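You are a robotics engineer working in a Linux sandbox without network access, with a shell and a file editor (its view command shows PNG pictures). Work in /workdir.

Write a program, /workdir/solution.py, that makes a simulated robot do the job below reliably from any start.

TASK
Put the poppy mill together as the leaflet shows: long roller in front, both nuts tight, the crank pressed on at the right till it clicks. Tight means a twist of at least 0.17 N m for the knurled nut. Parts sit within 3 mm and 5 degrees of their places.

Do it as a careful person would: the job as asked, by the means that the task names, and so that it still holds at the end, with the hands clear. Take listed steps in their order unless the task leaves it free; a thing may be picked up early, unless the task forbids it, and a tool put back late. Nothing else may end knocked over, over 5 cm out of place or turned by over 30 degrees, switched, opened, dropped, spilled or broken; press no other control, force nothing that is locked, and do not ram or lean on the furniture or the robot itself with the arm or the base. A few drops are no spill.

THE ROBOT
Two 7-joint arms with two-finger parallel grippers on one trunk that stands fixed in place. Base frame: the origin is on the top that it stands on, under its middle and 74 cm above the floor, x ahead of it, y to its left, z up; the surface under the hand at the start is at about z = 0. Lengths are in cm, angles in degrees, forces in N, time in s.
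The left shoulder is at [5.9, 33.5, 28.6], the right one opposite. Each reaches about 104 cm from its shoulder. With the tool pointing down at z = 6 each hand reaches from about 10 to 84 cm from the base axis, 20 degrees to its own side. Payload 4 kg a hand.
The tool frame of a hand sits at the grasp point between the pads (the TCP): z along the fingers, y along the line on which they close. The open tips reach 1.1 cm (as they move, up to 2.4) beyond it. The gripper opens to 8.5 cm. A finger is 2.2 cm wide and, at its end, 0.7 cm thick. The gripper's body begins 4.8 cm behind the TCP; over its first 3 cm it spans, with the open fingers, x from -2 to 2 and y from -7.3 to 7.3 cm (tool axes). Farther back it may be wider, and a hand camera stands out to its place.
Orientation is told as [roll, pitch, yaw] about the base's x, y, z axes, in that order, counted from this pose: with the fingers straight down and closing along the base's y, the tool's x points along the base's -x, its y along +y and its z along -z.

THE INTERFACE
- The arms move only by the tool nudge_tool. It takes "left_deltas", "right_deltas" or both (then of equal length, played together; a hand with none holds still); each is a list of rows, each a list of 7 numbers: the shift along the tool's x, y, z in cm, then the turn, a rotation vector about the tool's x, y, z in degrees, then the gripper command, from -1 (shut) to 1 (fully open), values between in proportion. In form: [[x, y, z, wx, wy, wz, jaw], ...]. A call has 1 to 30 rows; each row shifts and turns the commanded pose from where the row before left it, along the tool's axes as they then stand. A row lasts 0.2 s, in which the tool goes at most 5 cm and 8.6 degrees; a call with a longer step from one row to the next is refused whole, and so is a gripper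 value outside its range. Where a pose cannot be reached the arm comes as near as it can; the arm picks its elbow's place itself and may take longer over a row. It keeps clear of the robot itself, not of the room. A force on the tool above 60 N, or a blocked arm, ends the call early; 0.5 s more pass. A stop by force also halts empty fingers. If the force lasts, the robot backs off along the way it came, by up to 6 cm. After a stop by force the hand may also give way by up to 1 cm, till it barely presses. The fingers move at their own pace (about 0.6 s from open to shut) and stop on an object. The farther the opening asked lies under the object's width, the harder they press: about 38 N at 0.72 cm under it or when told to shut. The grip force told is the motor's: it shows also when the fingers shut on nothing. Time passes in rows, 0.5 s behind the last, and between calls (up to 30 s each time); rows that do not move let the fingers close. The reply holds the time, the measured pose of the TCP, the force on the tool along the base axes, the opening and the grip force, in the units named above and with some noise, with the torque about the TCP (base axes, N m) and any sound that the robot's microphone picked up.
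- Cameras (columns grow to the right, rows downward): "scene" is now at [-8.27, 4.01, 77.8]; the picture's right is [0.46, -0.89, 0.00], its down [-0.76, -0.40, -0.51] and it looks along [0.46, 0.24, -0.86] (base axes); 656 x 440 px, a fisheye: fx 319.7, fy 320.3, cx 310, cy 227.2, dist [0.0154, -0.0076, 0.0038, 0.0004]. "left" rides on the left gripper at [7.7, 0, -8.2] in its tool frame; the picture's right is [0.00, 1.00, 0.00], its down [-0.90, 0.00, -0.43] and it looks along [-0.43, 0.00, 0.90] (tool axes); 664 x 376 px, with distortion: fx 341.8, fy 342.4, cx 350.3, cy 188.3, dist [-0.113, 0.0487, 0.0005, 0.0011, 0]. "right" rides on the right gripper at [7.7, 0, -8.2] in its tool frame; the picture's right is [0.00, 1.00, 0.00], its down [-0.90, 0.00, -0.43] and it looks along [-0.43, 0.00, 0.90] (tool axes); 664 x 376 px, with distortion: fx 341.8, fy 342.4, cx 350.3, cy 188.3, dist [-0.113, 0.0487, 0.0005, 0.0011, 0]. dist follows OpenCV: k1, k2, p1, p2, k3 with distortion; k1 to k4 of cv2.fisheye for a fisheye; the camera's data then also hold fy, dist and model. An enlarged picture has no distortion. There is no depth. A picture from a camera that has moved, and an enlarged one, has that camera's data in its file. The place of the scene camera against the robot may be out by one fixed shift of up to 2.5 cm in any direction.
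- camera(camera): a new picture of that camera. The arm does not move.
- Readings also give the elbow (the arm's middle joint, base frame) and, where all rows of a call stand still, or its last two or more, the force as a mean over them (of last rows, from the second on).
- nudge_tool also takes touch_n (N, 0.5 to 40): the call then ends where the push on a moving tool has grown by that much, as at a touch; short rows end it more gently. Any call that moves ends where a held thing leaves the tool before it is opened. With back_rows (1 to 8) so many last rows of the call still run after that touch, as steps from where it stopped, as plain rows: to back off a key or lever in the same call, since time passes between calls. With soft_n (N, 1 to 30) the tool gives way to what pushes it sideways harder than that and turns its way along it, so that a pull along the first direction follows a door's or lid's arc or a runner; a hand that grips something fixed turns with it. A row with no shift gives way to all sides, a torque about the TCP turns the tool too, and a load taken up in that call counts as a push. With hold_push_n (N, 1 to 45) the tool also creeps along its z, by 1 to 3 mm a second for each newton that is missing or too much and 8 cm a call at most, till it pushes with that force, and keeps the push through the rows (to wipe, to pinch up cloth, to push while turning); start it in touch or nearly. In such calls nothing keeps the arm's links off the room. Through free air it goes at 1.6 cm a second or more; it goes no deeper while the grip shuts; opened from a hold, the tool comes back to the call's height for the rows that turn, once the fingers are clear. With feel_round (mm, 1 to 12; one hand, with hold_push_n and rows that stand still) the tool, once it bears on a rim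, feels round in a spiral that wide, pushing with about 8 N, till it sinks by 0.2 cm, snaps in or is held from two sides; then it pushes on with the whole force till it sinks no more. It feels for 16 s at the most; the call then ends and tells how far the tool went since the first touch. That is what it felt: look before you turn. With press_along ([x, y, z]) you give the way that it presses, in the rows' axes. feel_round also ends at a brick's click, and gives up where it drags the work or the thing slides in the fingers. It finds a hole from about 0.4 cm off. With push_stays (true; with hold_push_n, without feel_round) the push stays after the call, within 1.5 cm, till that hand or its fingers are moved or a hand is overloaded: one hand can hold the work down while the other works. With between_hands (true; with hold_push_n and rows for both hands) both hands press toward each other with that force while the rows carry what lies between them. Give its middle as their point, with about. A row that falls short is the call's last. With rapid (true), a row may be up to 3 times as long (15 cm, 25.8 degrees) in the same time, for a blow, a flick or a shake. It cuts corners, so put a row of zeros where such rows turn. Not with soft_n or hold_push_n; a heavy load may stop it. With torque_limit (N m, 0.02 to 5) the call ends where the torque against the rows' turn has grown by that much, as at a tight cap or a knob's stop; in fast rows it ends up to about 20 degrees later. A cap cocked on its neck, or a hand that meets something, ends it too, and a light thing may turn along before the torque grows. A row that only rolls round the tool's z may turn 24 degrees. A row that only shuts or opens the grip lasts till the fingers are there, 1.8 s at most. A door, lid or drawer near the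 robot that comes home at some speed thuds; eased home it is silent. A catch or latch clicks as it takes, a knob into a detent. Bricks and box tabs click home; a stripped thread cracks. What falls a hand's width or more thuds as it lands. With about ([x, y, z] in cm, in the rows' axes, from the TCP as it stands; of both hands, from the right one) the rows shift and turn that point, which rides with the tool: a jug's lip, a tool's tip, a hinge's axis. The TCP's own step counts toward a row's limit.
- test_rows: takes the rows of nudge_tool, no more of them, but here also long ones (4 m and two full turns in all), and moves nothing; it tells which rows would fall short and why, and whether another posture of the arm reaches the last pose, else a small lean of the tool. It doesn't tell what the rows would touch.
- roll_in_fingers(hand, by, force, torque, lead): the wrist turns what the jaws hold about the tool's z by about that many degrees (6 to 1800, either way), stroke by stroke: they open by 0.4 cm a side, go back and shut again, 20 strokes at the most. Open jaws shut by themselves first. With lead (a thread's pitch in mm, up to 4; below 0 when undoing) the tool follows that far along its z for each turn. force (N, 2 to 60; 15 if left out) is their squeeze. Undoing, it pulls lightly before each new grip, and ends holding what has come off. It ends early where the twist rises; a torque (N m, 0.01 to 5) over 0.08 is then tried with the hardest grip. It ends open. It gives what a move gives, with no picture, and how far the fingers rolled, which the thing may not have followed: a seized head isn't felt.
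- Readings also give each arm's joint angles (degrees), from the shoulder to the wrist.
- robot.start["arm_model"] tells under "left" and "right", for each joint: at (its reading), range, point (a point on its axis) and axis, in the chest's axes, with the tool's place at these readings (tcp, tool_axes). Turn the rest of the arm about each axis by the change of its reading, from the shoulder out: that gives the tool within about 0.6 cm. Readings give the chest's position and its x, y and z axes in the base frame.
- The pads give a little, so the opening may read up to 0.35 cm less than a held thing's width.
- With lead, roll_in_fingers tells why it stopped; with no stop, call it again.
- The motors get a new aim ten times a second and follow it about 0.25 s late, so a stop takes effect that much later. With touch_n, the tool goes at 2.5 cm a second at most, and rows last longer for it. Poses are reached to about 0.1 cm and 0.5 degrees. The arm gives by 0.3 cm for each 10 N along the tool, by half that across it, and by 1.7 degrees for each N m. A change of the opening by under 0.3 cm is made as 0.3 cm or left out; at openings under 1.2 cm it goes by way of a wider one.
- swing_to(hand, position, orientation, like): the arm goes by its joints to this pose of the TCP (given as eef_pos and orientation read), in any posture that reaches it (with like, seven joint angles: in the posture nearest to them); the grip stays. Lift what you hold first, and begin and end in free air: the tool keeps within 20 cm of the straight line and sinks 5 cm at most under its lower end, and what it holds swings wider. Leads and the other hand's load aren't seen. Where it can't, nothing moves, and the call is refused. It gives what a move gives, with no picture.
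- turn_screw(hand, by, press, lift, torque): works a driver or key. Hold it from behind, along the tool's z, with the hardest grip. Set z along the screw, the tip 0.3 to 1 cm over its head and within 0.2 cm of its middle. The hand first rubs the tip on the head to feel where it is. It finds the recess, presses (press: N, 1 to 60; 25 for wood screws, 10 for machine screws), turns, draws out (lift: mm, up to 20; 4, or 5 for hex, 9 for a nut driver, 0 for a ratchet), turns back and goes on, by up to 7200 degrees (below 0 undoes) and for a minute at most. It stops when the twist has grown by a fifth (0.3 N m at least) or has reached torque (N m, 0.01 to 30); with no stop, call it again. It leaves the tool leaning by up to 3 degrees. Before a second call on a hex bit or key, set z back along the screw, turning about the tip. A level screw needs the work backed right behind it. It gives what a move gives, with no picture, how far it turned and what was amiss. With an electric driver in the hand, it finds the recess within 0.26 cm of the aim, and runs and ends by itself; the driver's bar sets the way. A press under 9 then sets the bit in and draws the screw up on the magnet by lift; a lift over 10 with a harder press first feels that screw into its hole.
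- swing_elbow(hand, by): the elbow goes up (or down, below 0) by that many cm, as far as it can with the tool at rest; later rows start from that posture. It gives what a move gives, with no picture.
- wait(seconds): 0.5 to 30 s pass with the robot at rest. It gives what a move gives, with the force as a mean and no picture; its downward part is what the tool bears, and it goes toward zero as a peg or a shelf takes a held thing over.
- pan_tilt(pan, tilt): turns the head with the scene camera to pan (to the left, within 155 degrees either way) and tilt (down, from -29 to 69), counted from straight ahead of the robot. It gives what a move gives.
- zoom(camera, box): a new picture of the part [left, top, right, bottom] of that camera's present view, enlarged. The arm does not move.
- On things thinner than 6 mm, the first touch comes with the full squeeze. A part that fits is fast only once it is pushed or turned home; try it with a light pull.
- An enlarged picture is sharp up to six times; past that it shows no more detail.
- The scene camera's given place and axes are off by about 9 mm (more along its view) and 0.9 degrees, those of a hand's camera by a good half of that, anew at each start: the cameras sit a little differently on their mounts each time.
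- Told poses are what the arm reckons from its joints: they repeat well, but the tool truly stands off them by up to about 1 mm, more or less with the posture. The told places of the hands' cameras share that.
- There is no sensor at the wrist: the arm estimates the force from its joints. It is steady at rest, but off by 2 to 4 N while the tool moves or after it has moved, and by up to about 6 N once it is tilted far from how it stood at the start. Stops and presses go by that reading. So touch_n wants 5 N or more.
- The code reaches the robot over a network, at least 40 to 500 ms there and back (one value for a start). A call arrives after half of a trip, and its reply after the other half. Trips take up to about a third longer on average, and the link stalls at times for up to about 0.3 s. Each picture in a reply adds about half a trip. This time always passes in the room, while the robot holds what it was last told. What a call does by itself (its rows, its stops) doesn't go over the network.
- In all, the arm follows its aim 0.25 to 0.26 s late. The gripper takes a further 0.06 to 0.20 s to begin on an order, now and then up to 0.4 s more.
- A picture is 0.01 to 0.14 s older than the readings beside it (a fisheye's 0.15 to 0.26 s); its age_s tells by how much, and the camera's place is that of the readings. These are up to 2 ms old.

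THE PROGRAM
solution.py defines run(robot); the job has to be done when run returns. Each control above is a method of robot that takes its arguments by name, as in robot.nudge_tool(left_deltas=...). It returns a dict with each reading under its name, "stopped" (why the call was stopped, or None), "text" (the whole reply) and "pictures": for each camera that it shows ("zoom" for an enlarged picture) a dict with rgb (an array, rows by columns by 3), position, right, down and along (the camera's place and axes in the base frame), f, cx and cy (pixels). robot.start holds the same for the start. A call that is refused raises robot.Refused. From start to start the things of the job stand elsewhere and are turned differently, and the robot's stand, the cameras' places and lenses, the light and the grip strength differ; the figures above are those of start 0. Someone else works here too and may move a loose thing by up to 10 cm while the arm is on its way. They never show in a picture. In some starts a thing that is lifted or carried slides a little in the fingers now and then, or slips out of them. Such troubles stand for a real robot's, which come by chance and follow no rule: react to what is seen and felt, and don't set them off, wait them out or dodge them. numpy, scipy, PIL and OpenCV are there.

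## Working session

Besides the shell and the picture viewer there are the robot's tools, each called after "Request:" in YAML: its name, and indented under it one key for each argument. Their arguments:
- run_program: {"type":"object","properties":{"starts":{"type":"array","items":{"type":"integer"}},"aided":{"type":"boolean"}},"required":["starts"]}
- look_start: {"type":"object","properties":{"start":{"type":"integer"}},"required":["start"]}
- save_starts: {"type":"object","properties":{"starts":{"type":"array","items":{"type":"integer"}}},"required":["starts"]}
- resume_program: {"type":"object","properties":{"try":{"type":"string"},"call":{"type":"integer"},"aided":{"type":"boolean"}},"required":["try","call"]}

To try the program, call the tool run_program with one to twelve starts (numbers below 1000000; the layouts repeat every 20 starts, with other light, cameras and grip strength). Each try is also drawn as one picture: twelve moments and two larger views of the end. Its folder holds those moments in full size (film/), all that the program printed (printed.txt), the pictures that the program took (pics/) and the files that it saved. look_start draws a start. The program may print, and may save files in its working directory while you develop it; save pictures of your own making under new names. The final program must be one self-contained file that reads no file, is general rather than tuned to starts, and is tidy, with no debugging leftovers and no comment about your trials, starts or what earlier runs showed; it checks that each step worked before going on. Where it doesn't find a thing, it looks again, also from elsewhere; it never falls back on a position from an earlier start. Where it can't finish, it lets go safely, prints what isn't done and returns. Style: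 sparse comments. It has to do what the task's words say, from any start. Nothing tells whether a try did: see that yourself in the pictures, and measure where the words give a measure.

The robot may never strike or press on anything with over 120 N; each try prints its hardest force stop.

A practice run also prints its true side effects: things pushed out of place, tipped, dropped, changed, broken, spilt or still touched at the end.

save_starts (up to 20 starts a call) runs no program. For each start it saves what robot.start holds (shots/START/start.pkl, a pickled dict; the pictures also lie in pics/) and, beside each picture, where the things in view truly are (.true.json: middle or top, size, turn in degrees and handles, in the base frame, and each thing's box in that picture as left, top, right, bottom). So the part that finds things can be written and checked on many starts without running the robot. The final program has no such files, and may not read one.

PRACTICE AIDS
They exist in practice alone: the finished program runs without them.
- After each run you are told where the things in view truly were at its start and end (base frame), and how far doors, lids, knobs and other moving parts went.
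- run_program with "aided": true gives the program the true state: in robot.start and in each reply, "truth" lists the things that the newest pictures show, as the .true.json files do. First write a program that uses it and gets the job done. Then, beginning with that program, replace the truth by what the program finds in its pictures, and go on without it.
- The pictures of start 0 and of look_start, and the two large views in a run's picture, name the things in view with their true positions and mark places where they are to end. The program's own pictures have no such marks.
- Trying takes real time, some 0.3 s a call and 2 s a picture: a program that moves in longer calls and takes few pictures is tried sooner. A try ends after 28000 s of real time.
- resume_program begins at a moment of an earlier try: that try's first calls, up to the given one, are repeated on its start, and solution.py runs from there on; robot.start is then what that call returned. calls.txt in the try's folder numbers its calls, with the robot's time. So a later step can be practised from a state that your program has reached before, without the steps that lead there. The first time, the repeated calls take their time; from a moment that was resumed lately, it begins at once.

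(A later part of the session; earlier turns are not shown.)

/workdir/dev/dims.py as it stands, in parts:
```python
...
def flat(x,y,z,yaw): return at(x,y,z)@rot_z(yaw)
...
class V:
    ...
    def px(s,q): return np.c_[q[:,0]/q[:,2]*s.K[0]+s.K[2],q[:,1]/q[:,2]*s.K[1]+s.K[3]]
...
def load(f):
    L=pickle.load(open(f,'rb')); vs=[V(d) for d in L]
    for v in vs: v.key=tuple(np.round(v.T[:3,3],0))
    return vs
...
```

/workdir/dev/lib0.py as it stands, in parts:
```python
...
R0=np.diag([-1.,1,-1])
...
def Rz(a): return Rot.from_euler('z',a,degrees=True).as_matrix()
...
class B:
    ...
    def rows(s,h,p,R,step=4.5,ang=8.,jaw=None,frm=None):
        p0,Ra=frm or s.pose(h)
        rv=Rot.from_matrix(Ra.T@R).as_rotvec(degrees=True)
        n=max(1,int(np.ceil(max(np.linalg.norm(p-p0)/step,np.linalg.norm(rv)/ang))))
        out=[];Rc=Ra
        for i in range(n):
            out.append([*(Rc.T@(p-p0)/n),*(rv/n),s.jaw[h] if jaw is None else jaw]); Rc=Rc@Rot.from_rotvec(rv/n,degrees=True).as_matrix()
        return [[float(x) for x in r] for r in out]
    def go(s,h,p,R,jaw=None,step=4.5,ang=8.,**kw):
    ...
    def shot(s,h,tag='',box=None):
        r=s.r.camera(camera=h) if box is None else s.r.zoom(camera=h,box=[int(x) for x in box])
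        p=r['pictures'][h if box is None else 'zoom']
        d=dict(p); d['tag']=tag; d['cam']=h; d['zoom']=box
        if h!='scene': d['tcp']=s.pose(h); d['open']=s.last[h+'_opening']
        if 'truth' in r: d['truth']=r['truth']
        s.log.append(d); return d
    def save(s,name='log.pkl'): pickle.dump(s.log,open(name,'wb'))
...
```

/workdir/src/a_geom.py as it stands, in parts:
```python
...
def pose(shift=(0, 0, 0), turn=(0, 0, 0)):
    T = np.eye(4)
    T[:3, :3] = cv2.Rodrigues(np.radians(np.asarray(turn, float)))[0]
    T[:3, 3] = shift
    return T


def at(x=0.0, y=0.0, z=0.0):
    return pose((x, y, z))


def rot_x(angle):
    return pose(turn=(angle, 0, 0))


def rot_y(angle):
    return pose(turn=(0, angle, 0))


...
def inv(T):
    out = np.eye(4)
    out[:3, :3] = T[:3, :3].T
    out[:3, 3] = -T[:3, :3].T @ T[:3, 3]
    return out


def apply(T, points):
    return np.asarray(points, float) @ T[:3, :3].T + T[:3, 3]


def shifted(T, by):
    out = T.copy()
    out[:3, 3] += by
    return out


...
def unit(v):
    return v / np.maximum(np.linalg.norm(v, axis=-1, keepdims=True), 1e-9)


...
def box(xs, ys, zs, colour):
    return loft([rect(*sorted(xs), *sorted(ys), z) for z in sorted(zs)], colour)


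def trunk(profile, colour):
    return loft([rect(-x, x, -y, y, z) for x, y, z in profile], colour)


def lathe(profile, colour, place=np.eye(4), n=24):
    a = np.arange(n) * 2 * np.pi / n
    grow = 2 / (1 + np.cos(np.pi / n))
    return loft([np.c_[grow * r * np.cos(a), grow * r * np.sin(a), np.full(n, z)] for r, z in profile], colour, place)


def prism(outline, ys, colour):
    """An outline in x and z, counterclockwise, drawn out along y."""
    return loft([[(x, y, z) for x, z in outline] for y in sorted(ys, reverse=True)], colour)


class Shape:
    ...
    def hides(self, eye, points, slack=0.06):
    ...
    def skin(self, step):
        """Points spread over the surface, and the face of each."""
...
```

View /tmp/m.png

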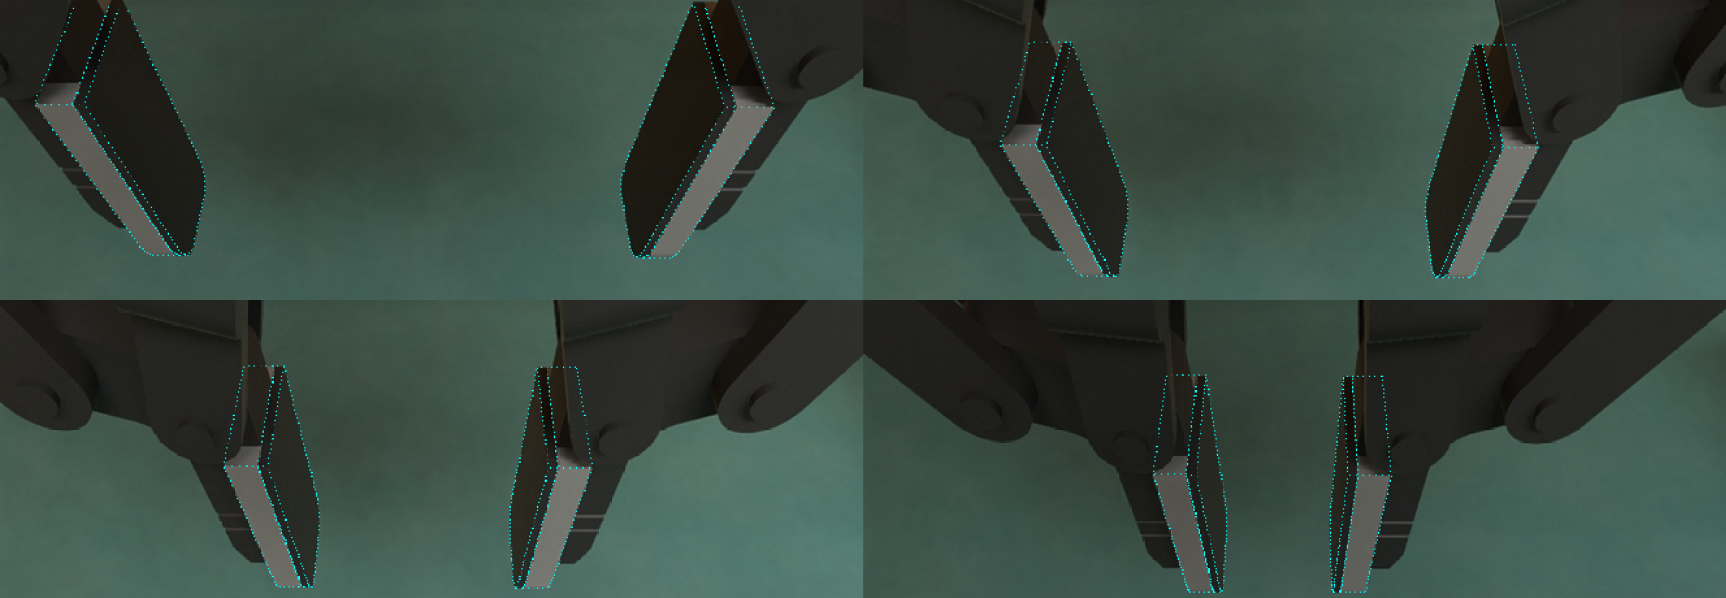

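```bash
cd /workdir && cat > src/b_parts.py <<'E'


# ---------------------------------------------------------------- the mill and its parts
# The body's frame lies on the table under its middle: x to its back, y to its left.

FLOOR, WALL_TOP, SLOT_X, AXLE_Z, STUD_Y, STUD_TOP, LEDGE_Z = 1.15, 12.17, 1.86, 9.57, 5.7, 14.05, 11.53
KEEPER_LEG, KEEPER_TOP, HOPPER_TOP, COVER_LIP, AXLE_END, CRANK_SEAT = 2.04, 3.2, 8.45, 0.79, 9.0, 7.4
ALONG_Y = rot_x(-90)


def slotted_wall(half, foot, top, slot_x, slot_z, ys):
    outline = [(-half, foot), (half, foot), (half, top)]
    for x in (slot_x, -slot_x):
        outline += [(x + 0.65, top), (x + 0.45, top - 0.2), (x + 0.45, slot_z),
                    (x - 0.45, slot_z), (x - 0.45, top - 0.2), (x - 0.65, top)]
    return prism(outline + [(-half, top)], ys, "wood")


def body_solids():
    solids = [box((-6.8, 6.8), (-7, 7), (0, FLOOR), "wood"), box((5.6, 6.8), (-4, 4), (FLOOR, 6.5), "wood")]
    for y in (1, -1):
        solids += [slotted_wall(6.8, FLOOR, WALL_TOP, SLOT_X, AXLE_Z - 0.4, (4 * y, 7 * y)),
                   lathe([(0.3, WALL_TOP), (0.3, STUD_TOP - 0.1), (0.2, STUD_TOP)], "steel", at(y=STUD_Y * y), 12),
                   box((-1.15, 1.15), (7 * y, 9.16 * y), (0, 0.27), "steel")]
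        for x in (1, -1):
            solids += [box((4.46 * x, 6.8 * x), (2.84 * y, 4 * y), (10.38, LEDGE_Z), "steel"),
                       box((6.16 * x, 6.8 * x), (2.84 * y, 4 * y), (LEDGE_Z, 12.42), "steel")]
    return solids


def roller_solids(end):
    return [lathe([(1.65, -3.9), (1.8, -3.75), (1.8, 3.75), (1.65, 3.9)], "stone", ALONG_Y),
            lathe([(0.4, 3.9), (0.4, 6.1), (0.3, 6.2)], "steel", ALONG_Y, 12),
            lathe([(0.3, -end), (0.4, 0.1 - end), (0.4, -3.9)], "steel", ALONG_Y, 12)]


def keeper_solids():
    legs = [prism([(x - 0.27, 0), (x + 0.27, 0), (x + 0.39, 0.16), (x + 0.39, KEEPER_LEG), (x - 0.39, KEEPER_LEG),
                   (x - 0.39, 0.16)], (-1.19, 1.19), "black") for x in (SLOT_X, -SLOT_X)]
    return legs + [box((-3.38, 3.38), (-1.19, 1.19), (KEEPER_LEG, KEEPER_TOP), "black"),
                   lathe([(0.35, KEEPER_LEG - 0.001), (0.35, KEEPER_TOP + 0.001)], "black", n=16)]


def tip_reach(opening):
    return np.sqrt(5.715 ** 2 - (opening / 2 - 0.59) ** 2) - 3.19


def pinches(spot, across, width, depths, cost=0.0):
    """Grips that close along one line, from all round it: tool pose in the part's frame, width, cost."""
    across = np.array(across, float)
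    first = np.cross(across, [1, 0, 0] if abs(across[2]) > 0.9 else [0, 0, 1])
    out = []
    for sign, angle, (rank, depth) in itertools.product((1, -1), range(0, 360, 15), enumerate(depths)):
        z = apply(pose(turn=across * angle), unit(first))
        G = np.eye(4)
        G[:3, :3] = np.c_[np.cross(sign * across, z), sign * across, z]
        G[:3, 3] = spot + z * (depth - tip_reach(width))
        out.append((G, width, cost + 0.6 * rank))
    return out


def round_pinches(spot, width, depths, step, cost=0.0):
    return [grip for a in np.radians(np.arange(0, 180, step))
            for grip in pinches(spot, (np.cos(a), np.sin(a), 0), width, depths, cost)]


class Kind:
    """turns: the part's turns about z that look alike. lies: the ways it can lie, the usual ones first."""

    def __init__(self, solids, colour, turns=1, lies=(np.eye(4),), usual=1, grips=()):
        self.shape, self.colour, self.turns, self.usual, self.grips = Shape(solids), colour, turns, usual, list(grips)
        self.lies = [shifted(T, -apply(T, self.shape.middle) * [1, 1, 0] - [0, 0, apply(T, self.shape.verts)[:, 2].min()])
                     for T in lies]


UP, OVER, SIDE, END = np.eye(4), rot_x(180), rot_x(90), rot_y(90)
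ROLLER_GRIPS = pinches((0, 0, 0), (1, 0, 0), 3.6, (0.9,))
KINDS = {
    "body": Kind(body_solids(), "wood"),
    "leaflet": Kind([prism([(-9.65, 0), (9.65, 0), (0, 26.5)], (-21, 21), "paper")], "paper", 2),
    "rest": Kind([box((-6.2, 6.2), (-5.6, 5.6), (0, 0.45), "wood")]
                 + [slotted_wall(6.2, 0.45, 3.15, 3.6, 2.38, (4.2 * y, 5.6 * y)) for y in (1, -1)], "wood", 2),
    "scuttle": Kind(
        [trunk([(5.94, 3.78, 0), (5.94, 3.78, 4.9), (5.52, 3.41, 4.9), (5.52, 3.41, 0.42)], "walnut"),
         lathe([(0.56, 0), (0.56, 0.76), (0.95, 1.14), (0.95, 2.08), (0.77, 2.21)], "brass",
               at(-5.94, 0, 2.77) @ rot_y(-90), 16)],
        "walnut", 1, (UP, SIDE, rot_x(-90), OVER, END),
        grips=pinches((-5.77, 0, 4.4), (1, 0, 0), 0.45, (0.45,)) + pinches((0, 0, 3.2), (0, 1, 0), 7.7, (0.9,), 0.5)
        + pinches((5.77, 0, 3.7), (1, 0, 0), 0.45, (0.8,), 1)
        + [g for y in (1, -1) for g in pinches((-0.5, 3.62 * y, 3.7), (0, 1, 0), 0.45, (0.8,), 1)]),
    "long roller": Kind(roller_solids(AXLE_END), "stone", 1, grips=ROLLER_GRIPS),
    "short roller": Kind(roller_solids(6.2), "stone", 2, grips=ROLLER_GRIPS),
    "keeper": Kind(keeper_solids(), "black", 2, (UP, SIDE, OVER, rot_y(60.5), END),
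                   grips=pinches((0, 0, 2.7), (0, 1, 0), 2.4, (0.5, 0.3))
                   + pinches((0, 0, 2.7), (1, 0, 0), 6.8, (0.5, 0.3), 1.5)),
    "nut": Kind([lathe([(0.32, 0.6), (0.32, 0), (0.8, 0), (0.8, 0.4), (1.24, 0.4), (1.24, 1.55), (0.32, 1.55), (0.32, 0.9)],
                       "brass")],
                "brass", 24, (UP, OVER, SIDE), grips=round_pinches((0, 0, 1), 2.45, (0.7, 0.45), 15)),
    "crank": Kind(
        [lathe([(0.42, 1.5), (0.42, 0), (1.08, 0), (1.08, 2.05), (0.93, 2.19)], "red"),
         box((0.89, 7.56), (-0.76, 0.76), (0.02, 0.54), "red"),
         lathe([(0.58, 0.54), (0.99, 1.51), (0.99, 5.53), (0.68, 5.79)], "wood", at(6.69))],
        "red", 1, (UP, rot_x(89), rot_x(-89)), 3,
        grips=pinches((0, 0, 1.8), (1, 0, 0), 2.2, (0.85, 0.6)) + pinches((0, 0, 1.3), (1, 0, 0), 2.2, (0.6,))
        + pinches((0, 0, 1.3), (0, 1, 0), 2.2, (0.9, 0.6)) + pinches((0, 0, 1.8), (0, 1, 0), 2.2, (0.85,), 0.3)),
    "hopper": Kind(
        [trunk([(5.94, 3.88, 0), (5.94, 3.88, 0.38)], "steel"),
         trunk([(1.56, 3.88, 0.38), (5.59, 3.88, 7.28), (5.59, 3.88, HOPPER_TOP), (5.29, 3.58, HOPPER_TOP),
                (5.29, 3.58, 7.25), (1.27, 3.56, 0.4)], "steel")],
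        "steel", 2, (UP, SIDE, OVER, rot_y(87.6)),
        grips=pinches((0, 0, 7.2), (0, 1, 0), 7.8, (1.1,))
        + [g for y in (1, -1) for g in pinches((0, 3.73 * y, 7.2), (0, 1, 0), 0.3, (0.9,), 1)]),
    "cover": Kind(
        [trunk([(5.15, 3.45, 0), (5.15, 3.45, COVER_LIP)], "wood"), trunk([(5.8, 4.1, COVER_LIP), (5.8, 4.1, 1.23)], "wood"),
         lathe([(0.81, 1.23), (1.09, 1.94), (1.09, 3.15), (0.8, 3.47)], "wood")],
        "wood", 2, (UP, rot_x(146), rot_y(156)), grips=round_pinches((0, 0, 2.55), 2.2, (1.0, 0.7), 15)),
}
PARTS = {name: KINDS[name.rstrip(" 12")] for name in (
    "body", "leaflet", "scuttle", "crank", "long roller", "short roller", "rest", "cover", "nut 1", "nut 2",
    "keeper 1", "keeper 2", "hopper")}


# ---------------------------------------------------------------- the hand

def pad_solids(opening):
    tip = tip_reach(opening)
    outline = [(-1.1, tip - 3.74), (1.1, tip - 3.74), (1.1, tip - 0.44), (0.97, tip - 0.13), (0.66, tip),
               (-0.66, tip), (-0.97, tip - 0.13), (-1.1, tip - 0.44)]
    return [prism(outline, (y * (opening / 2 + a), y * (opening / 2 + b)), "black")
            for y in (1, -1) for a, b in ((0, 0.153), (0.153, 0.667))]


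def finger_boxes(opening):
    """Rows of x, y and z limits in the tool's frame."""
    tip, y = tip_reach(opening), opening / 2
    one = [(-0.8, 0.8, y, y + 0.7, tip - 0.3, tip), (-1.1, 1.1, y, y + 0.7, tip - 3.75, tip - 0.25),
           (-0.75, 0.75, y + 0.7, y + 1.35, tip - 3.4, tip - 0.6), (-1.4, 1.4, y + 0.2, y + 1.5, tip - 5.2, tip - 3.3),
           (-1.4, 1.4, y + 1.5, y + 3.2, tip - 5.4, tip - 3.8), (-2, 2, 0.3, max(y + 3.2, 5.3), -6, tip - 5.2)]
    return one + [(x0, x1, -y1, -y0, z0, z1) for x0, x1, y0, y1, z0, z1 in one]


HAND_BOXES = [(-2, 2, -7.3, 7.3, -8.5, -4.8), (-3.8, 3.8, -3.8, 3.8, -22, -8.5), (-6.1, -3.7, -1.9, 1.9, -11.6, -7.4),
              (3.7, 9.8, -1.5, 1.5, -12.5, -7.6), (3.7, 8.2, -4.7, 4.7, -16.6, -13.4)]


def finger_shape(opening):
    return Shape([box(b[0:2], b[2:4], b[4:6], "black") for b in finger_boxes(opening)])
E
cat > dev/col0.py <<'E'
from dims import *
exec(open('/workdir/src/b_parts.py').read())
O,dd,cam,slack=pickle.load(open('fit2.pkl','rb'))
vs=load('/workdir/runs/006_start0/log.pkl')
nm={'long':'long roller','short':'short roller'}
objs=[(KINDS[nm.get(n,n)].shape,T) for n,T in O]+[(KINDS['leaflet'].shape,flat(66,-32.7,0,3))]
data={}
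for v in vs:
    if v.d['zoom'] is not None: continue
    C=v.T@pose(cam[v.cam][:3],cam[v.cam][3:]); im=cv2.GaussianBlur(v.log,(0,0),1); f=v.rgb.astype(float)
    tab=(f[...,1]>f[...,0]*1.15)&(f[...,2]>f[...,0]*1.05); ref=np.median(im[tab],0)
    data.setdefault('table',[]).append(im[tab][::200]-ref)
    for sh,T in objs:
        P,F=sh.skin(.3); P=apply(T,P); q=apply(inv(C),P); uv=v.px(q).round().astype(int)
        ok=(q[:,2]>3)&(uv[:,0]>20)&(uv[:,0]<640)&(uv[:,1]>10)&(uv[:,1]<250); P,F,uv=P[ok],F[ok],uv[ok]
        ok=np.ones(len(P),bool)
        for s2,T2 in objs: ok&=~s2.hides(apply(inv(T2),C[:3,3]),apply(inv(T2),P))
        for c in set(sh.colours): m=ok&(sh.colours[F]==c); data.setdefault(str(c),[]).append(im[uv[m,1],uv[m,0]]-ref)
for c,x in data.items():
    x=np.vstack(x); x=np.c_[x.mean(1),x[:,0]-x[:,1],x[:,2]-x[:,1]]
    print(c,len(x),np.percentile(x,[5,50,95],axis=0).T.round(2).tolist())
E
cd dev; python3 col0.py
```

```text
table 21798 [[-0.29, 0.0, 0.25], [-0.04, 0.01, 0.07], [-0.03, 0.0, 0.02]]
steel 34881 [[-1.22, -0.35, 0.27], [0.01, 0.35, 0.52], [-0.24, -0.07, 0.0]]
wood 128549 [[-0.72, -0.02, 0.5], [0.41, 0.56, 0.68], [-0.45, -0.34, -0.18]]
brass 2784 [[-1.04, -0.59, 0.2], [0.12, 0.47, 0.8], [-1.12, -0.67, -0.2]]
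walnut 38134 [[-1.66, -0.69, 0.02], [0.37, 0.63, 0.8], [-0.43, -0.25, -0.03]]
black 4478 [[-1.48, -0.65, 0.0], [0.06, 0.27, 0.4], [-0.1, 0.01, 0.04]]
red 3036 [[-1.23, -0.49, 0.07], [0.53, 1.02, 1.37], [-0.15, -0.07, 0.01]]
stone 16256 [[-0.93, 0.15, 0.52], [0.29, 0.36, 0.54], [-0.24, -0.04, 0.0]]
paper 26430 [[-0.66, 0.5, 0.79], [0.23, 0.34, 0.56], [-0.32, -0.02, 0.01]]
```

```bash
cd /workdir && cat > dev/e5.py <<'E'
def fish(p,P):
    R=np.array([p['right'],p['down'],p['along']]); q=R@(np.array(P)-p['position'])
    return cv2.fisheye.projectPoints(q.reshape(1,1,3),np.zeros(3),np.zeros(3),np.array([[p['f'],0,p['cx']],[0,p['fy'],p['cy']],[0,0,1]]),np.array(p['dist']))[0].ravel()
def run(robot):
    b=B(robot); b.log.append(dict(tag='start',cam='none',start={k:v for k,v in robot.start.items() if k!='pictures'}))
    rl=b.rows('left',np.array([46.,24,48]),R0); rr=b.rows('right',np.array([46.,-24,48]),R0)
    n=max(len(rl),len(rr)); z=[[0,0,0,0,0,0,1]]
    b.last=robot.nudge_tool(left_deltas=rl+z*(n-len(rl)),right_deltas=rr+z*(n-len(rr)))
    b.last=robot.pan_tilt(pan=0,tilt=62)
    s=b.shot('scene','raw'); s['read']={k:v for k,v in b.last.items() if k!='pictures'}
    for x in (24,62):
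        for y in (36,0,-36):
            u,v=fish(s,[x,y,2]); w=s['f']*29/np.linalg.norm(np.array([x,y,2])-s['position'])
            b.shot('scene',f'{x} {y}',[max(0,u-w),max(0,v-w),min(656,u+w),min(440,v+w)])
    for h in ('left','right'): b.shot(h,'fingers',[130,200,570,376])
    b.go('left',[25,22,22],Rz(10)@R0); b.shot('left','wide',[0,0,664,376])
    b.go('right',[25,-18,22],Rz(25)@R0); b.shot('right','wide',[0,0,664,376])
    b.save()
E
cat dev/lib0.py dev/e5.py > solution.py
```

```text
(no output)
```

Request:
run_program:
  starts: [100,101,102,103,104,105,106,107,108,109,110,111]

```text
start 100: the program ran to its end; ended at 10 s after 15 calls; force stops 0; side effects: none; picture: runs/009_start100/film.png
truly, at the start (base frame, cm): meal scuttle middle [21.8, 5.5, 2.5], turned -119.0 degrees; long roller middle [22.6, -11.0, 2.8], turned 31.0 degrees; short roller middle [15.8, -13.5, 2.8], turned 31.0 degrees; axle keeper middle [39.7, 40.9, 1.6], turned 66.0 degrees; axle keeper middle [30.0, 18.5, 1.6], turned 6.0 degrees; seed hopper middle [60.6, 8.2, 4.3], turned 101.0 degrees; hopper cover middle [35.5, -21.4, 1.8], turned -171.0 degrees; knurled nut middle [41.7, 20.8, 0.8], turned -78.0 degrees; knurled nut middle [43.4, 27.5, 0.8], turned 173.0 degrees; mill crank middle [24.9, -29.5, 1.1], turned -75.0 degrees; roller rest middle [18.9, -11.6, 1.6], turned -59.0 degrees
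truly, at the end (base frame, cm): meal scuttle middle [21.8, 5.5, 2.5], turned -119.0 degrees; long roller middle [22.6, -11.0, 2.8], turned 31.0 degrees; short roller middle [15.8, -13.5, 2.8], turned 31.0 degrees; axle keeper middle [39.7, 40.9, 1.6], turned 66.0 degrees; axle keeper middle [30.0, 18.5, 1.6], turned 6.0 degrees; seed hopper middle [60.6, 8.2, 4.3], turned 101.0 degrees; hopper cover middle [35.5, -21.4, 1.8], turned -171.0 degrees; knurled nut middle [41.7, 20.8, 0.8], turned -78.0 degrees; knurled nut middle [43.4, 27.5, 0.8], turned 173.0 degrees; mill crank middle [24.9, -29.5, 1.1], turned -75.0 degrees; roller rest middle [18.9, -11.6, 1.6], turned -59.0 degrees; leaflet middle [66.0, -32.7, 13.3], turned -87.0 degrees

start 101: the program ran to its end; ended at 14 s after 15 calls; force stops 0; side effects: none; picture: runs/009_start101/film.png
truly, at the start (base frame, cm): meal scuttle middle [19.9, 7.7, 2.5], turned -93.0 degrees; long roller middle [23.6, -24.9, 2.8], turned -34.0 degrees; short roller middle [18.4, -19.8, 2.8], turned -34.0 degrees; axle keeper middle [19.2, -3.9, 1.6], turned -144.0 degrees; axle keeper middle [35.3, 17.9, 1.6], turned 17.0 degrees; seed hopper middle [47.7, 14.7, 4.3], turned -142.0 degrees; hopper cover middle [39.6, -23.4, 1.8], turned 20.0 degrees; knurled nut middle [29.5, 25.3, 0.8], turned 92.0 degrees; knurled nut middle [46.3, 29.5, 0.8], turned -122.0 degrees; mill crank middle [16.8, -41.9, 1.1], turned -123.0 degrees; roller rest middle [21.4, -21.8, 1.6], turned -124.0 degrees
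truly, at the end (base frame, cm): meal scuttle middle [19.9, 7.7, 2.5], turned -93.0 degrees; long roller middle [23.6, -24.9, 2.8], turned -34.0 degrees; short roller middle [18.4, -19.8, 2.8], turned -34.0 degrees; axle keeper middle [19.2, -3.9, 1.6], turned -144.0 degrees; axle keeper middle [35.3, 17.9, 1.6], turned 17.0 degrees; seed hopper middle [47.7, 14.7, 4.3], turned -142.0 degrees; hopper cover middle [39.6, -23.4, 1.8], turned 20.0 degrees; knurled nut middle [29.5, 25.3, 0.8], turned 92.0 degrees; knurled nut middle [46.3, 29.5, 0.8], turned -122.0 degrees; mill crank middle [16.8, -41.9, 1.1], turned -123.0 degrees; roller rest middle [21.4, -21.8, 1.6], turned -124.0 degrees; leaflet middle [65.4, -31.0, 13.3], turned -90.0 degrees

start 102: the program ran to its end; ended at 9 s after 15 calls; force stops 0; side effects: none; picture: runs/009_start102/film.png
truly, at the start (base frame, cm): meal scuttle middle [52.5, 17.1, 2.5], turned -13.0 degrees; long roller middle [42.2, -23.6, 2.8], turned -14.0 degrees; short roller middle [35.5, -20.6, 2.8], turned -14.0 degrees; axle keeper middle [27.4, 4.1, 1.6], turned -153.0 degrees; axle keeper middle [39.6, 18.1, 1.6], turned -115.0 degrees; seed hopper middle [57.7, -0.2, 4.3], turned -59.0 degrees; hopper cover middle [42.3, -39.2, 1.8], turned 88.0 degrees; knurled nut middle [35.5, 5.7, 0.8], turned -95.0 degrees; knurled nut middle [32.3, 21.5, 0.8], turned -176.0 degrees; mill crank middle [21.6, -28.1, 2.9], turned -164.0 degrees; roller rest middle [39.1, -21.4, 1.6], turned -104.0 degrees; leaflet middle [64.1, -41.6, 13.3], turned -93.0 degrees
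truly, at the end (base frame, cm): meal scuttle middle [52.5, 17.1, 2.5], turned -13.0 degrees; long roller middle [42.2, -23.6, 2.8], turned -14.0 degrees; short roller middle [35.5, -20.6, 2.8], turned -14.0 degrees; axle keeper middle [27.4, 4.1, 1.6], turned -153.0 degrees; axle keeper middle [39.6, 18.1, 1.6], turned -115.0 degrees; seed hopper middle [57.7, -0.2, 4.3], turned -59.0 degrees; hopper cover middle [42.3, -39.2, 1.8], turned 88.0 degrees; knurled nut middle [35.5, 5.7, 0.8], turned -95.0 degrees; knurled nut middle [32.3, 21.5, 0.8], turned -176.0 degrees; mill crank middle [21.6, -28.1, 2.9], turned -164.0 degrees; roller rest middle [39.1, -21.4, 1.6], turned -104.0 degrees

start 103: the program ran to its end; ended at 12 s after 15 calls; force stops 0; side effects: none; picture: runs/009_start103/film.png
truly, at the start (base frame, cm): meal scuttle middle [18.9, -5.7, 2.5], turned -53.0 degrees; long roller middle [34.8, -23.6, 2.8], turned 8.0 degrees; short roller middle [27.5, -23.2, 2.8], turned 8.0 degrees; axle keeper middle [12.1, 6.9, 1.6], turned 78.0 degrees; axle keeper middle [34.2, 18.3, 1.6], turned 27.0 degrees; seed hopper middle [61.2, 0.7, 4.3], turned 79.0 degrees; hopper cover middle [48.0, -30.3, 1.8], turned 100.0 degrees; knurled nut middle [47.7, 13.3, 0.8], turned -140.0 degrees; knurled nut middle [32.7, 29.0, 0.8], turned 40.0 degrees; mill crank middle [35.9, -43.5, 2.9], turned -164.0 degrees; roller rest middle [31.1, -22.7, 1.6], turned -82.0 degrees; leaflet middle [66.6, -32.1, 13.3], turned -91.0 degrees
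truly, at the end (base frame, cm): meal scuttle middle [18.9, -5.7, 2.5], turned -53.0 degrees; long roller middle [34.8, -23.6, 2.8], turned 8.0 degrees; short roller middle [27.5, -23.2, 2.8], turned 8.0 degrees; axle keeper middle [12.1, 6.9, 1.6], turned 78.0 degrees; axle keeper middle [34.2, 18.3, 1.6], turned 27.0 degrees; seed hopper middle [61.2, 0.7, 4.3], turned 79.0 degrees; hopper cover middle [48.0, -30.3, 1.8], turned 100.0 degrees; knurled nut middle [47.7, 13.3, 0.8], turned -140.0 degrees; knurled nut middle [32.7, 29.0, 0.8], turned 40.0 degrees; mill crank middle [35.9, -43.5, 2.9], turned -164.0 degrees; roller rest middle [31.1, -22.7, 1.6], turned -82.0 degrees

start 104: the program ran to its end; ended at 12 s after 15 calls; force stops 0; side effects: none; picture: runs/009_start104/film.png
truly, at the start (base frame, cm): meal scuttle middle [27.1, 11.9, 2.5], turned 172.0 degrees; long roller middle [44.2, -33.3, 2.8], turned -8.0 degrees; short roller middle [37.3, -30.9, 2.8], turned -8.0 degrees; axle keeper middle [49.0, 15.0, 1.6], turned -113.0 degrees; axle keeper middle [10.3, 9.4, 1.6], turned 53.0 degrees; seed hopper middle [58.0, -2.4, 4.3], turned -161.0 degrees; hopper cover middle [18.0, -8.0, 1.8], turned 154.0 degrees; knurled nut middle [42.4, 8.5, 0.8], turned -64.0 degrees; knurled nut middle [29.9, 30.9, 0.8], turned -33.0 degrees; mill crank middle [20.6, -33.3, 2.9], turned 154.0 degrees; roller rest middle [40.9, -31.4, 1.6], turned -98.0 degrees
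truly, at the end (base frame, cm): meal scuttle middle [27.1, 11.9, 2.5], turned 172.0 degrees; long roller middle [44.2, -33.3, 2.8], turned -8.0 degrees; short roller middle [37.3, -30.9, 2.8], turned -8.0 degrees; axle keeper middle [49.0, 15.0, 1.6], turned -113.0 degrees; axle keeper middle [10.3, 9.4, 1.6], turned 53.0 degrees; seed hopper middle [58.0, -2.4, 4.3], turned -161.0 degrees; hopper cover middle [18.0, -8.0, 1.8], turned 154.0 degrees; knurled nut middle [42.4, 8.5, 0.8], turned -64.0 degrees; knurled nut middle [29.9, 30.9, 0.8], turned -33.0 degrees; mill crank middle [20.6, -33.3, 2.9], turned 154.0 degrees; roller rest middle [40.9, -31.4, 1.6], turned -98.0 degrees; leaflet middle [64.8, -33.2, 13.3], turned -91.0 degrees

start 105: the program ran to its end; ended at 9 s after 15 calls; force stops 0; side effects: none; picture: runs/009_start105/film.png
truly, at the start (base frame, cm): meal scuttle middle [17.1, 17.6, 2.5], turned -153.0 degrees; long roller middle [17.1, -21.4, 2.8], turned -24.0 degrees; short roller middle [11.1, -17.2, 2.8], turned -24.0 degrees; axle keeper middle [17.2, 4.8, 1.6], turned -118.0 degrees; axle keeper middle [45.9, 31.7, 1.6], turned -124.0 degrees; seed hopper middle [51.8, 0.3, 4.3], turned -151.0 degrees; hopper cover middle [36.4, -27.4, 1.8], turned 109.0 degrees; knurled nut middle [32.4, 21.0, 0.8], turned 55.0 degrees; knurled nut middle [37.7, 20.4, 0.8], turned -114.0 degrees; mill crank middle [22.8, -36.4, 1.1], turned 0.0 degrees
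truly, at the end (base frame, cm): meal scuttle middle [17.1, 17.6, 2.5], turned -153.0 degrees; long roller middle [17.1, -21.4, 2.8], turned -24.0 degrees; short roller middle [11.1, -17.2, 2.8], turned -24.0 degrees; axle keeper middle [17.2, 4.8, 1.6], turned -118.0 degrees; axle keeper middle [45.9, 31.7, 1.6], turned -124.0 degrees; seed hopper middle [51.8, 0.3, 4.3], turned -151.0 degrees; hopper cover middle [36.4, -27.4, 1.8], turned 109.0 degrees; knurled nut middle [32.4, 21.0, 0.8], turned 55.0 degrees; knurled nut middle [37.7, 20.4, 0.8], turned -114.0 degrees; mill crank middle [22.8, -36.4, 1.1], turned 0.0 degrees; roller rest middle [14.5, -18.7, 1.6], turned -114.0 degrees; leaflet middle [60.7, -35.0, 13.3], turned -90.0 degrees

start 106: the program ran to its end; ended at 15 s after 15 calls; force stops 0; side effects: none; picture: runs/009_start106/film.png
truly, at the start (base frame, cm): meal scuttle middle [22.7, -9.9, 2.5], turned 119.0 degrees; long roller middle [31.7, -33.6, 2.8], turned 23.0 degrees; short roller middle [24.5, -35.2, 2.8], turned 23.0 degrees; axle keeper middle [48.3, -6.2, 1.6], turned 174.0 degrees; axle keeper middle [22.2, 3.1, 1.6], turned -74.0 degrees; seed hopper middle [53.8, 13.0, 4.3], turned 164.0 degrees; hopper cover middle [46.7, -26.9, 1.8], turned -112.0 degrees; knurled nut middle [42.7, 11.9, 0.8], turned -104.0 degrees; knurled nut middle [39.2, 20.3, 0.8], turned -93.0 degrees; mill crank middle [44.7, -42.1, 1.1], turned 142.0 degrees; roller rest middle [27.9, -33.7, 1.6], turned -67.0 degrees; leaflet middle [67.4, -38.8, 13.3], turned -90.0 degrees
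truly, at the end (base frame, cm): meal scuttle middle [22.7, -9.9, 2.5], turned 119.0 degrees; long roller middle [31.7, -33.6, 2.8], turned 23.0 degrees; short roller middle [24.5, -35.2, 2.8], turned 23.0 degrees; axle keeper middle [48.3, -6.2, 1.6], turned 174.0 degrees; axle keeper middle [22.2, 3.1, 1.6], turned -74.0 degrees; seed hopper middle [53.8, 13.0, 4.3], turned 164.0 degrees; hopper cover middle [46.7, -26.9, 1.8], turned -112.0 degrees; knurled nut middle [42.7, 11.9, 0.8], turned -104.0 degrees; knurled nut middle [39.2, 20.3, 0.8], turned -93.0 degrees; mill crank middle [44.7, -42.1, 1.1], turned 142.0 degrees; roller rest middle [27.9, -33.7, 1.6], turned -67.0 degrees

start 107: the program ran to its end; ended at 14 s after 15 calls; force stops 0; side effects: none; picture: runs/009_start107/film.png
truly, at the start (base frame, cm): meal scuttle middle [26.3, 7.1, 2.5], turned 172.0 degrees; long roller middle [31.0, -30.8, 2.8], turned 1.0 degrees; short roller middle [23.8, -29.5, 2.8], turned 1.0 degrees; axle keeper middle [46.7, 34.3, 1.6], turned 106.0 degrees; axle keeper middle [21.6, 25.9, 1.6], turned -35.0 degrees; seed hopper middle [47.4, 12.9, 4.3], turned -109.0 degrees; hopper cover middle [21.0, -13.3, 1.8], turned 11.0 degrees; knurled nut middle [36.7, 16.7, 0.8], turned -105.0 degrees; knurled nut middle [50.6, 23.7, 0.8], turned -57.0 degrees; mill crank middle [31.0, -52.3, 1.1], turned -19.0 degrees; roller rest middle [27.5, -29.5, 1.6], turned -89.0 degrees
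truly, at the end (base frame, cm): meal scuttle middle [26.3, 7.1, 2.5], turned 172.0 degrees; long roller middle [31.0, -30.8, 2.8], turned 1.0 degrees; short roller middle [23.8, -29.5, 2.8], turned 1.0 degrees; axle keeper middle [46.7, 34.3, 1.6], turned 106.0 degrees; axle keeper middle [21.6, 25.9, 1.6], turned -35.0 degrees; seed hopper middle [47.4, 12.9, 4.3], turned -109.0 degrees; hopper cover middle [21.0, -13.3, 1.8], turned 11.0 degrees; knurled nut middle [36.7, 16.7, 0.8], turned -105.0 degrees; knurled nut middle [50.6, 23.7, 0.8], turned -57.0 degrees; mill crank middle [31.0, -52.3, 1.1], turned -19.0 degrees; roller rest middle [27.5, -29.5, 1.6], turned -89.0 degrees; leaflet middle [61.5, -35.4, 13.3], turned -84.0 degrees

start 108: the program ran to its end; ended at 12 s after 15 calls; force stops 0; side effects: none; picture: runs/009_start108/film.png
truly, at the start (base frame, cm): meal scuttle middle [26.8, 25.4, 2.5], turned -121.0 degrees; long roller middle [27.0, -24.6, 2.8], turned 37.0 degrees; short roller middle [20.4, -27.8, 2.8], turned 37.0 degrees; axle keeper middle [50.0, 2.1, 1.6], turned 85.0 degrees; axle keeper middle [40.1, 19.0, 1.6], turned 77.0 degrees; seed hopper middle [21.9, -3.4, 4.3], turned 86.0 degrees; hopper cover middle [39.9, -33.1, 1.8], turned 8.0 degrees; knurled nut middle [34.8, 7.1, 0.8], turned 76.0 degrees; knurled nut middle [47.4, 16.3, 0.8], turned 171.0 degrees; mill crank middle [20.5, -44.9, 1.1], turned 98.0 degrees; roller rest middle [23.3, -25.6, 1.6], turned -53.0 degrees; leaflet middle [65.6, -38.8, 13.3], turned -95.0 degrees
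truly, at the end (base frame, cm): meal scuttle middle [26.8, 25.4, 2.5], turned -121.0 degrees; long roller middle [27.0, -24.6, 2.8], turned 37.0 degrees; short roller middle [20.4, -27.8, 2.8], turned 37.0 degrees; axle keeper middle [50.0, 2.1, 1.6], turned 85.0 degrees; axle keeper middle [40.1, 19.0, 1.6], turned 77.0 degrees; seed hopper middle [21.9, -3.4, 4.3], turned 86.0 degrees; hopper cover middle [39.9, -33.1, 1.8], turned 8.0 degrees; knurled nut middle [34.8, 7.1, 0.8], turned 76.0 degrees; knurled nut middle [47.4, 16.3, 0.8], turned 171.0 degrees; mill crank middle [20.5, -44.9, 1.1], turned 98.0 degrees; roller rest middle [23.3, -25.6, 1.6], turned -53.0 degrees

start 109: the program ran to its end; ended at 15 s after 15 calls; force stops 0; side effects: none; picture: runs/009_start109/film.png
truly, at the start (base frame, cm): meal scuttle middle [21.5, -7.3, 2.5], turned -10.0 degrees; long roller middle [26.3, -33.2, 2.8], turned -31.0 degrees; short roller middle [20.8, -28.3, 2.8], turned -31.0 degrees; axle keeper middle [43.2, 7.3, 1.6], turned 86.0 degrees; axle keeper middle [8.0, -5.8, 1.6], turned 162.0 degrees; seed hopper middle [24.0, 17.8, 4.3], turned 179.0 degrees; hopper cover middle [44.8, -38.6, 1.8], turned 142.0 degrees; knurled nut middle [45.0, 13.2, 0.8], turned -122.0 degrees; knurled nut middle [34.8, 23.2, 0.8], turned -85.0 degrees; mill crank middle [30.9, -47.5, 2.9], turned 179.0 degrees; leaflet middle [65.8, -42.9, 13.3], turned -86.0 degrees
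truly, at the end (base frame, cm): meal scuttle middle [21.5, -7.3, 2.5], turned -10.0 degrees; long roller middle [26.3, -33.2, 2.8], turned -31.0 degrees; short roller middle [20.8, -28.3, 2.8], turned -31.0 degrees; axle keeper middle [43.2, 7.3, 1.6], turned 86.0 degrees; axle keeper middle [8.0, -5.8, 1.6], turned 162.0 degrees; seed hopper middle [24.0, 17.8, 4.3], turned 179.0 degrees; hopper cover middle [44.8, -38.6, 1.8], turned 142.0 degrees; knurled nut middle [45.0, 13.2, 0.8], turned -122.0 degrees; knurled nut middle [34.8, 23.2, 0.8], turned -85.0 degrees; mill crank middle [30.9, -47.5, 2.9], turned 179.0 degrees; roller rest middle [24.0, -30.2, 1.6], turned -121.0 degrees

start 110: the program ran to its end; ended at 12 s after 15 calls; force stops 0; side effects: none; picture: runs/009_start110/film.png
truly, at the start (base frame, cm): meal scuttle middle [24.0, -2.1, 2.5], turned -98.0 degrees; long roller middle [22.1, -25.6, 2.8], turned -11.0 degrees; short roller middle [15.3, -22.9, 2.8], turned -11.0 degrees; axle keeper middle [25.2, 13.1, 1.6], turned -35.0 degrees; axle keeper middle [33.7, 18.8, 1.6], turned 160.0 degrees; seed hopper middle [56.2, 8.6, 4.3], turned -110.0 degrees; hopper cover middle [37.6, -28.5, 1.8], turned 169.0 degrees; knurled nut middle [39.5, 10.2, 0.8], turned 119.0 degrees; knurled nut middle [27.7, 24.1, 0.8], turned -65.0 degrees; mill crank middle [37.7, -48.0, 2.9], turned -153.0 degrees; roller rest middle [18.9, -23.6, 1.6], turned -101.0 degrees
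truly, at the end (base frame, cm): meal scuttle middle [24.0, -2.1, 2.5], turned -98.0 degrees; long roller middle [22.1, -25.6, 2.8], turned -11.0 degrees; short roller middle [15.3, -22.9, 2.8], turned -11.0 degrees; axle keeper middle [25.2, 13.1, 1.6], turned -35.0 degrees; axle keeper middle [33.7, 18.8, 1.6], turned 160.0 degrees; seed hopper middle [56.2, 8.6, 4.3], turned -110.0 degrees; hopper cover middle [37.6, -28.5, 1.8], turned 169.0 degrees; knurled nut middle [39.5, 10.2, 0.8], turned 119.0 degrees; knurled nut middle [27.7, 24.1, 0.8], turned -65.0 degrees; mill crank middle [37.7, -48.0, 2.9], turned -153.0 degrees; roller rest middle [18.9, -23.6, 1.6], turned -101.0 degrees

start 111: the program ran to its end; ended at 13 s after 15 calls; force stops 0; side effects: none; picture: runs/009_start111/film.png
truly, at the start (base frame, cm): meal scuttle middle [50.3, -12.3, 2.5], turned 149.0 degrees; long roller middle [68.8, -14.8, 2.8], turned 108.0 degrees; short roller middle [69.7, -22.0, 2.8], turned 108.0 degrees; axle keeper middle [27.5, -16.0, 1.6], turned 59.0 degrees; axle keeper middle [39.9, 0.5, 1.6], turned 47.0 degrees; seed hopper middle [28.0, 12.1, 4.3], turned -169.0 degrees; hopper cover middle [75.7, 7.9, 1.8], turned -139.0 degrees; knurled nut middle [26.1, -5.1, 0.8], turned 123.0 degrees; knurled nut middle [21.4, -8.8, 0.8], turned 85.0 degrees; mill crank middle [79.9, -9.7, 2.9], turned -83.0 degrees
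truly, at the end (base frame, cm): meal scuttle middle [50.3, -12.3, 2.5], turned 149.0 degrees; long roller middle [68.8, -14.8, 2.8], turned 108.0 degrees; short roller middle [69.7, -22.0, 2.8], turned 108.0 degrees; axle keeper middle [27.5, -16.0, 1.6], turned 59.0 degrees; axle keeper middle [39.9, 0.5, 1.6], turned 47.0 degrees; seed hopper middle [28.0, 12.1, 4.3], turned -169.0 degrees; hopper cover middle [75.7, 7.9, 1.8], turned -139.0 degrees; knurled nut middle [26.1, -5.1, 0.8], turned 123.0 degrees; knurled nut middle [21.4, -8.8, 0.8], turned 85.0 degrees; mill crank middle [79.9, -9.7, 2.9], turned -83.0 degrees
```

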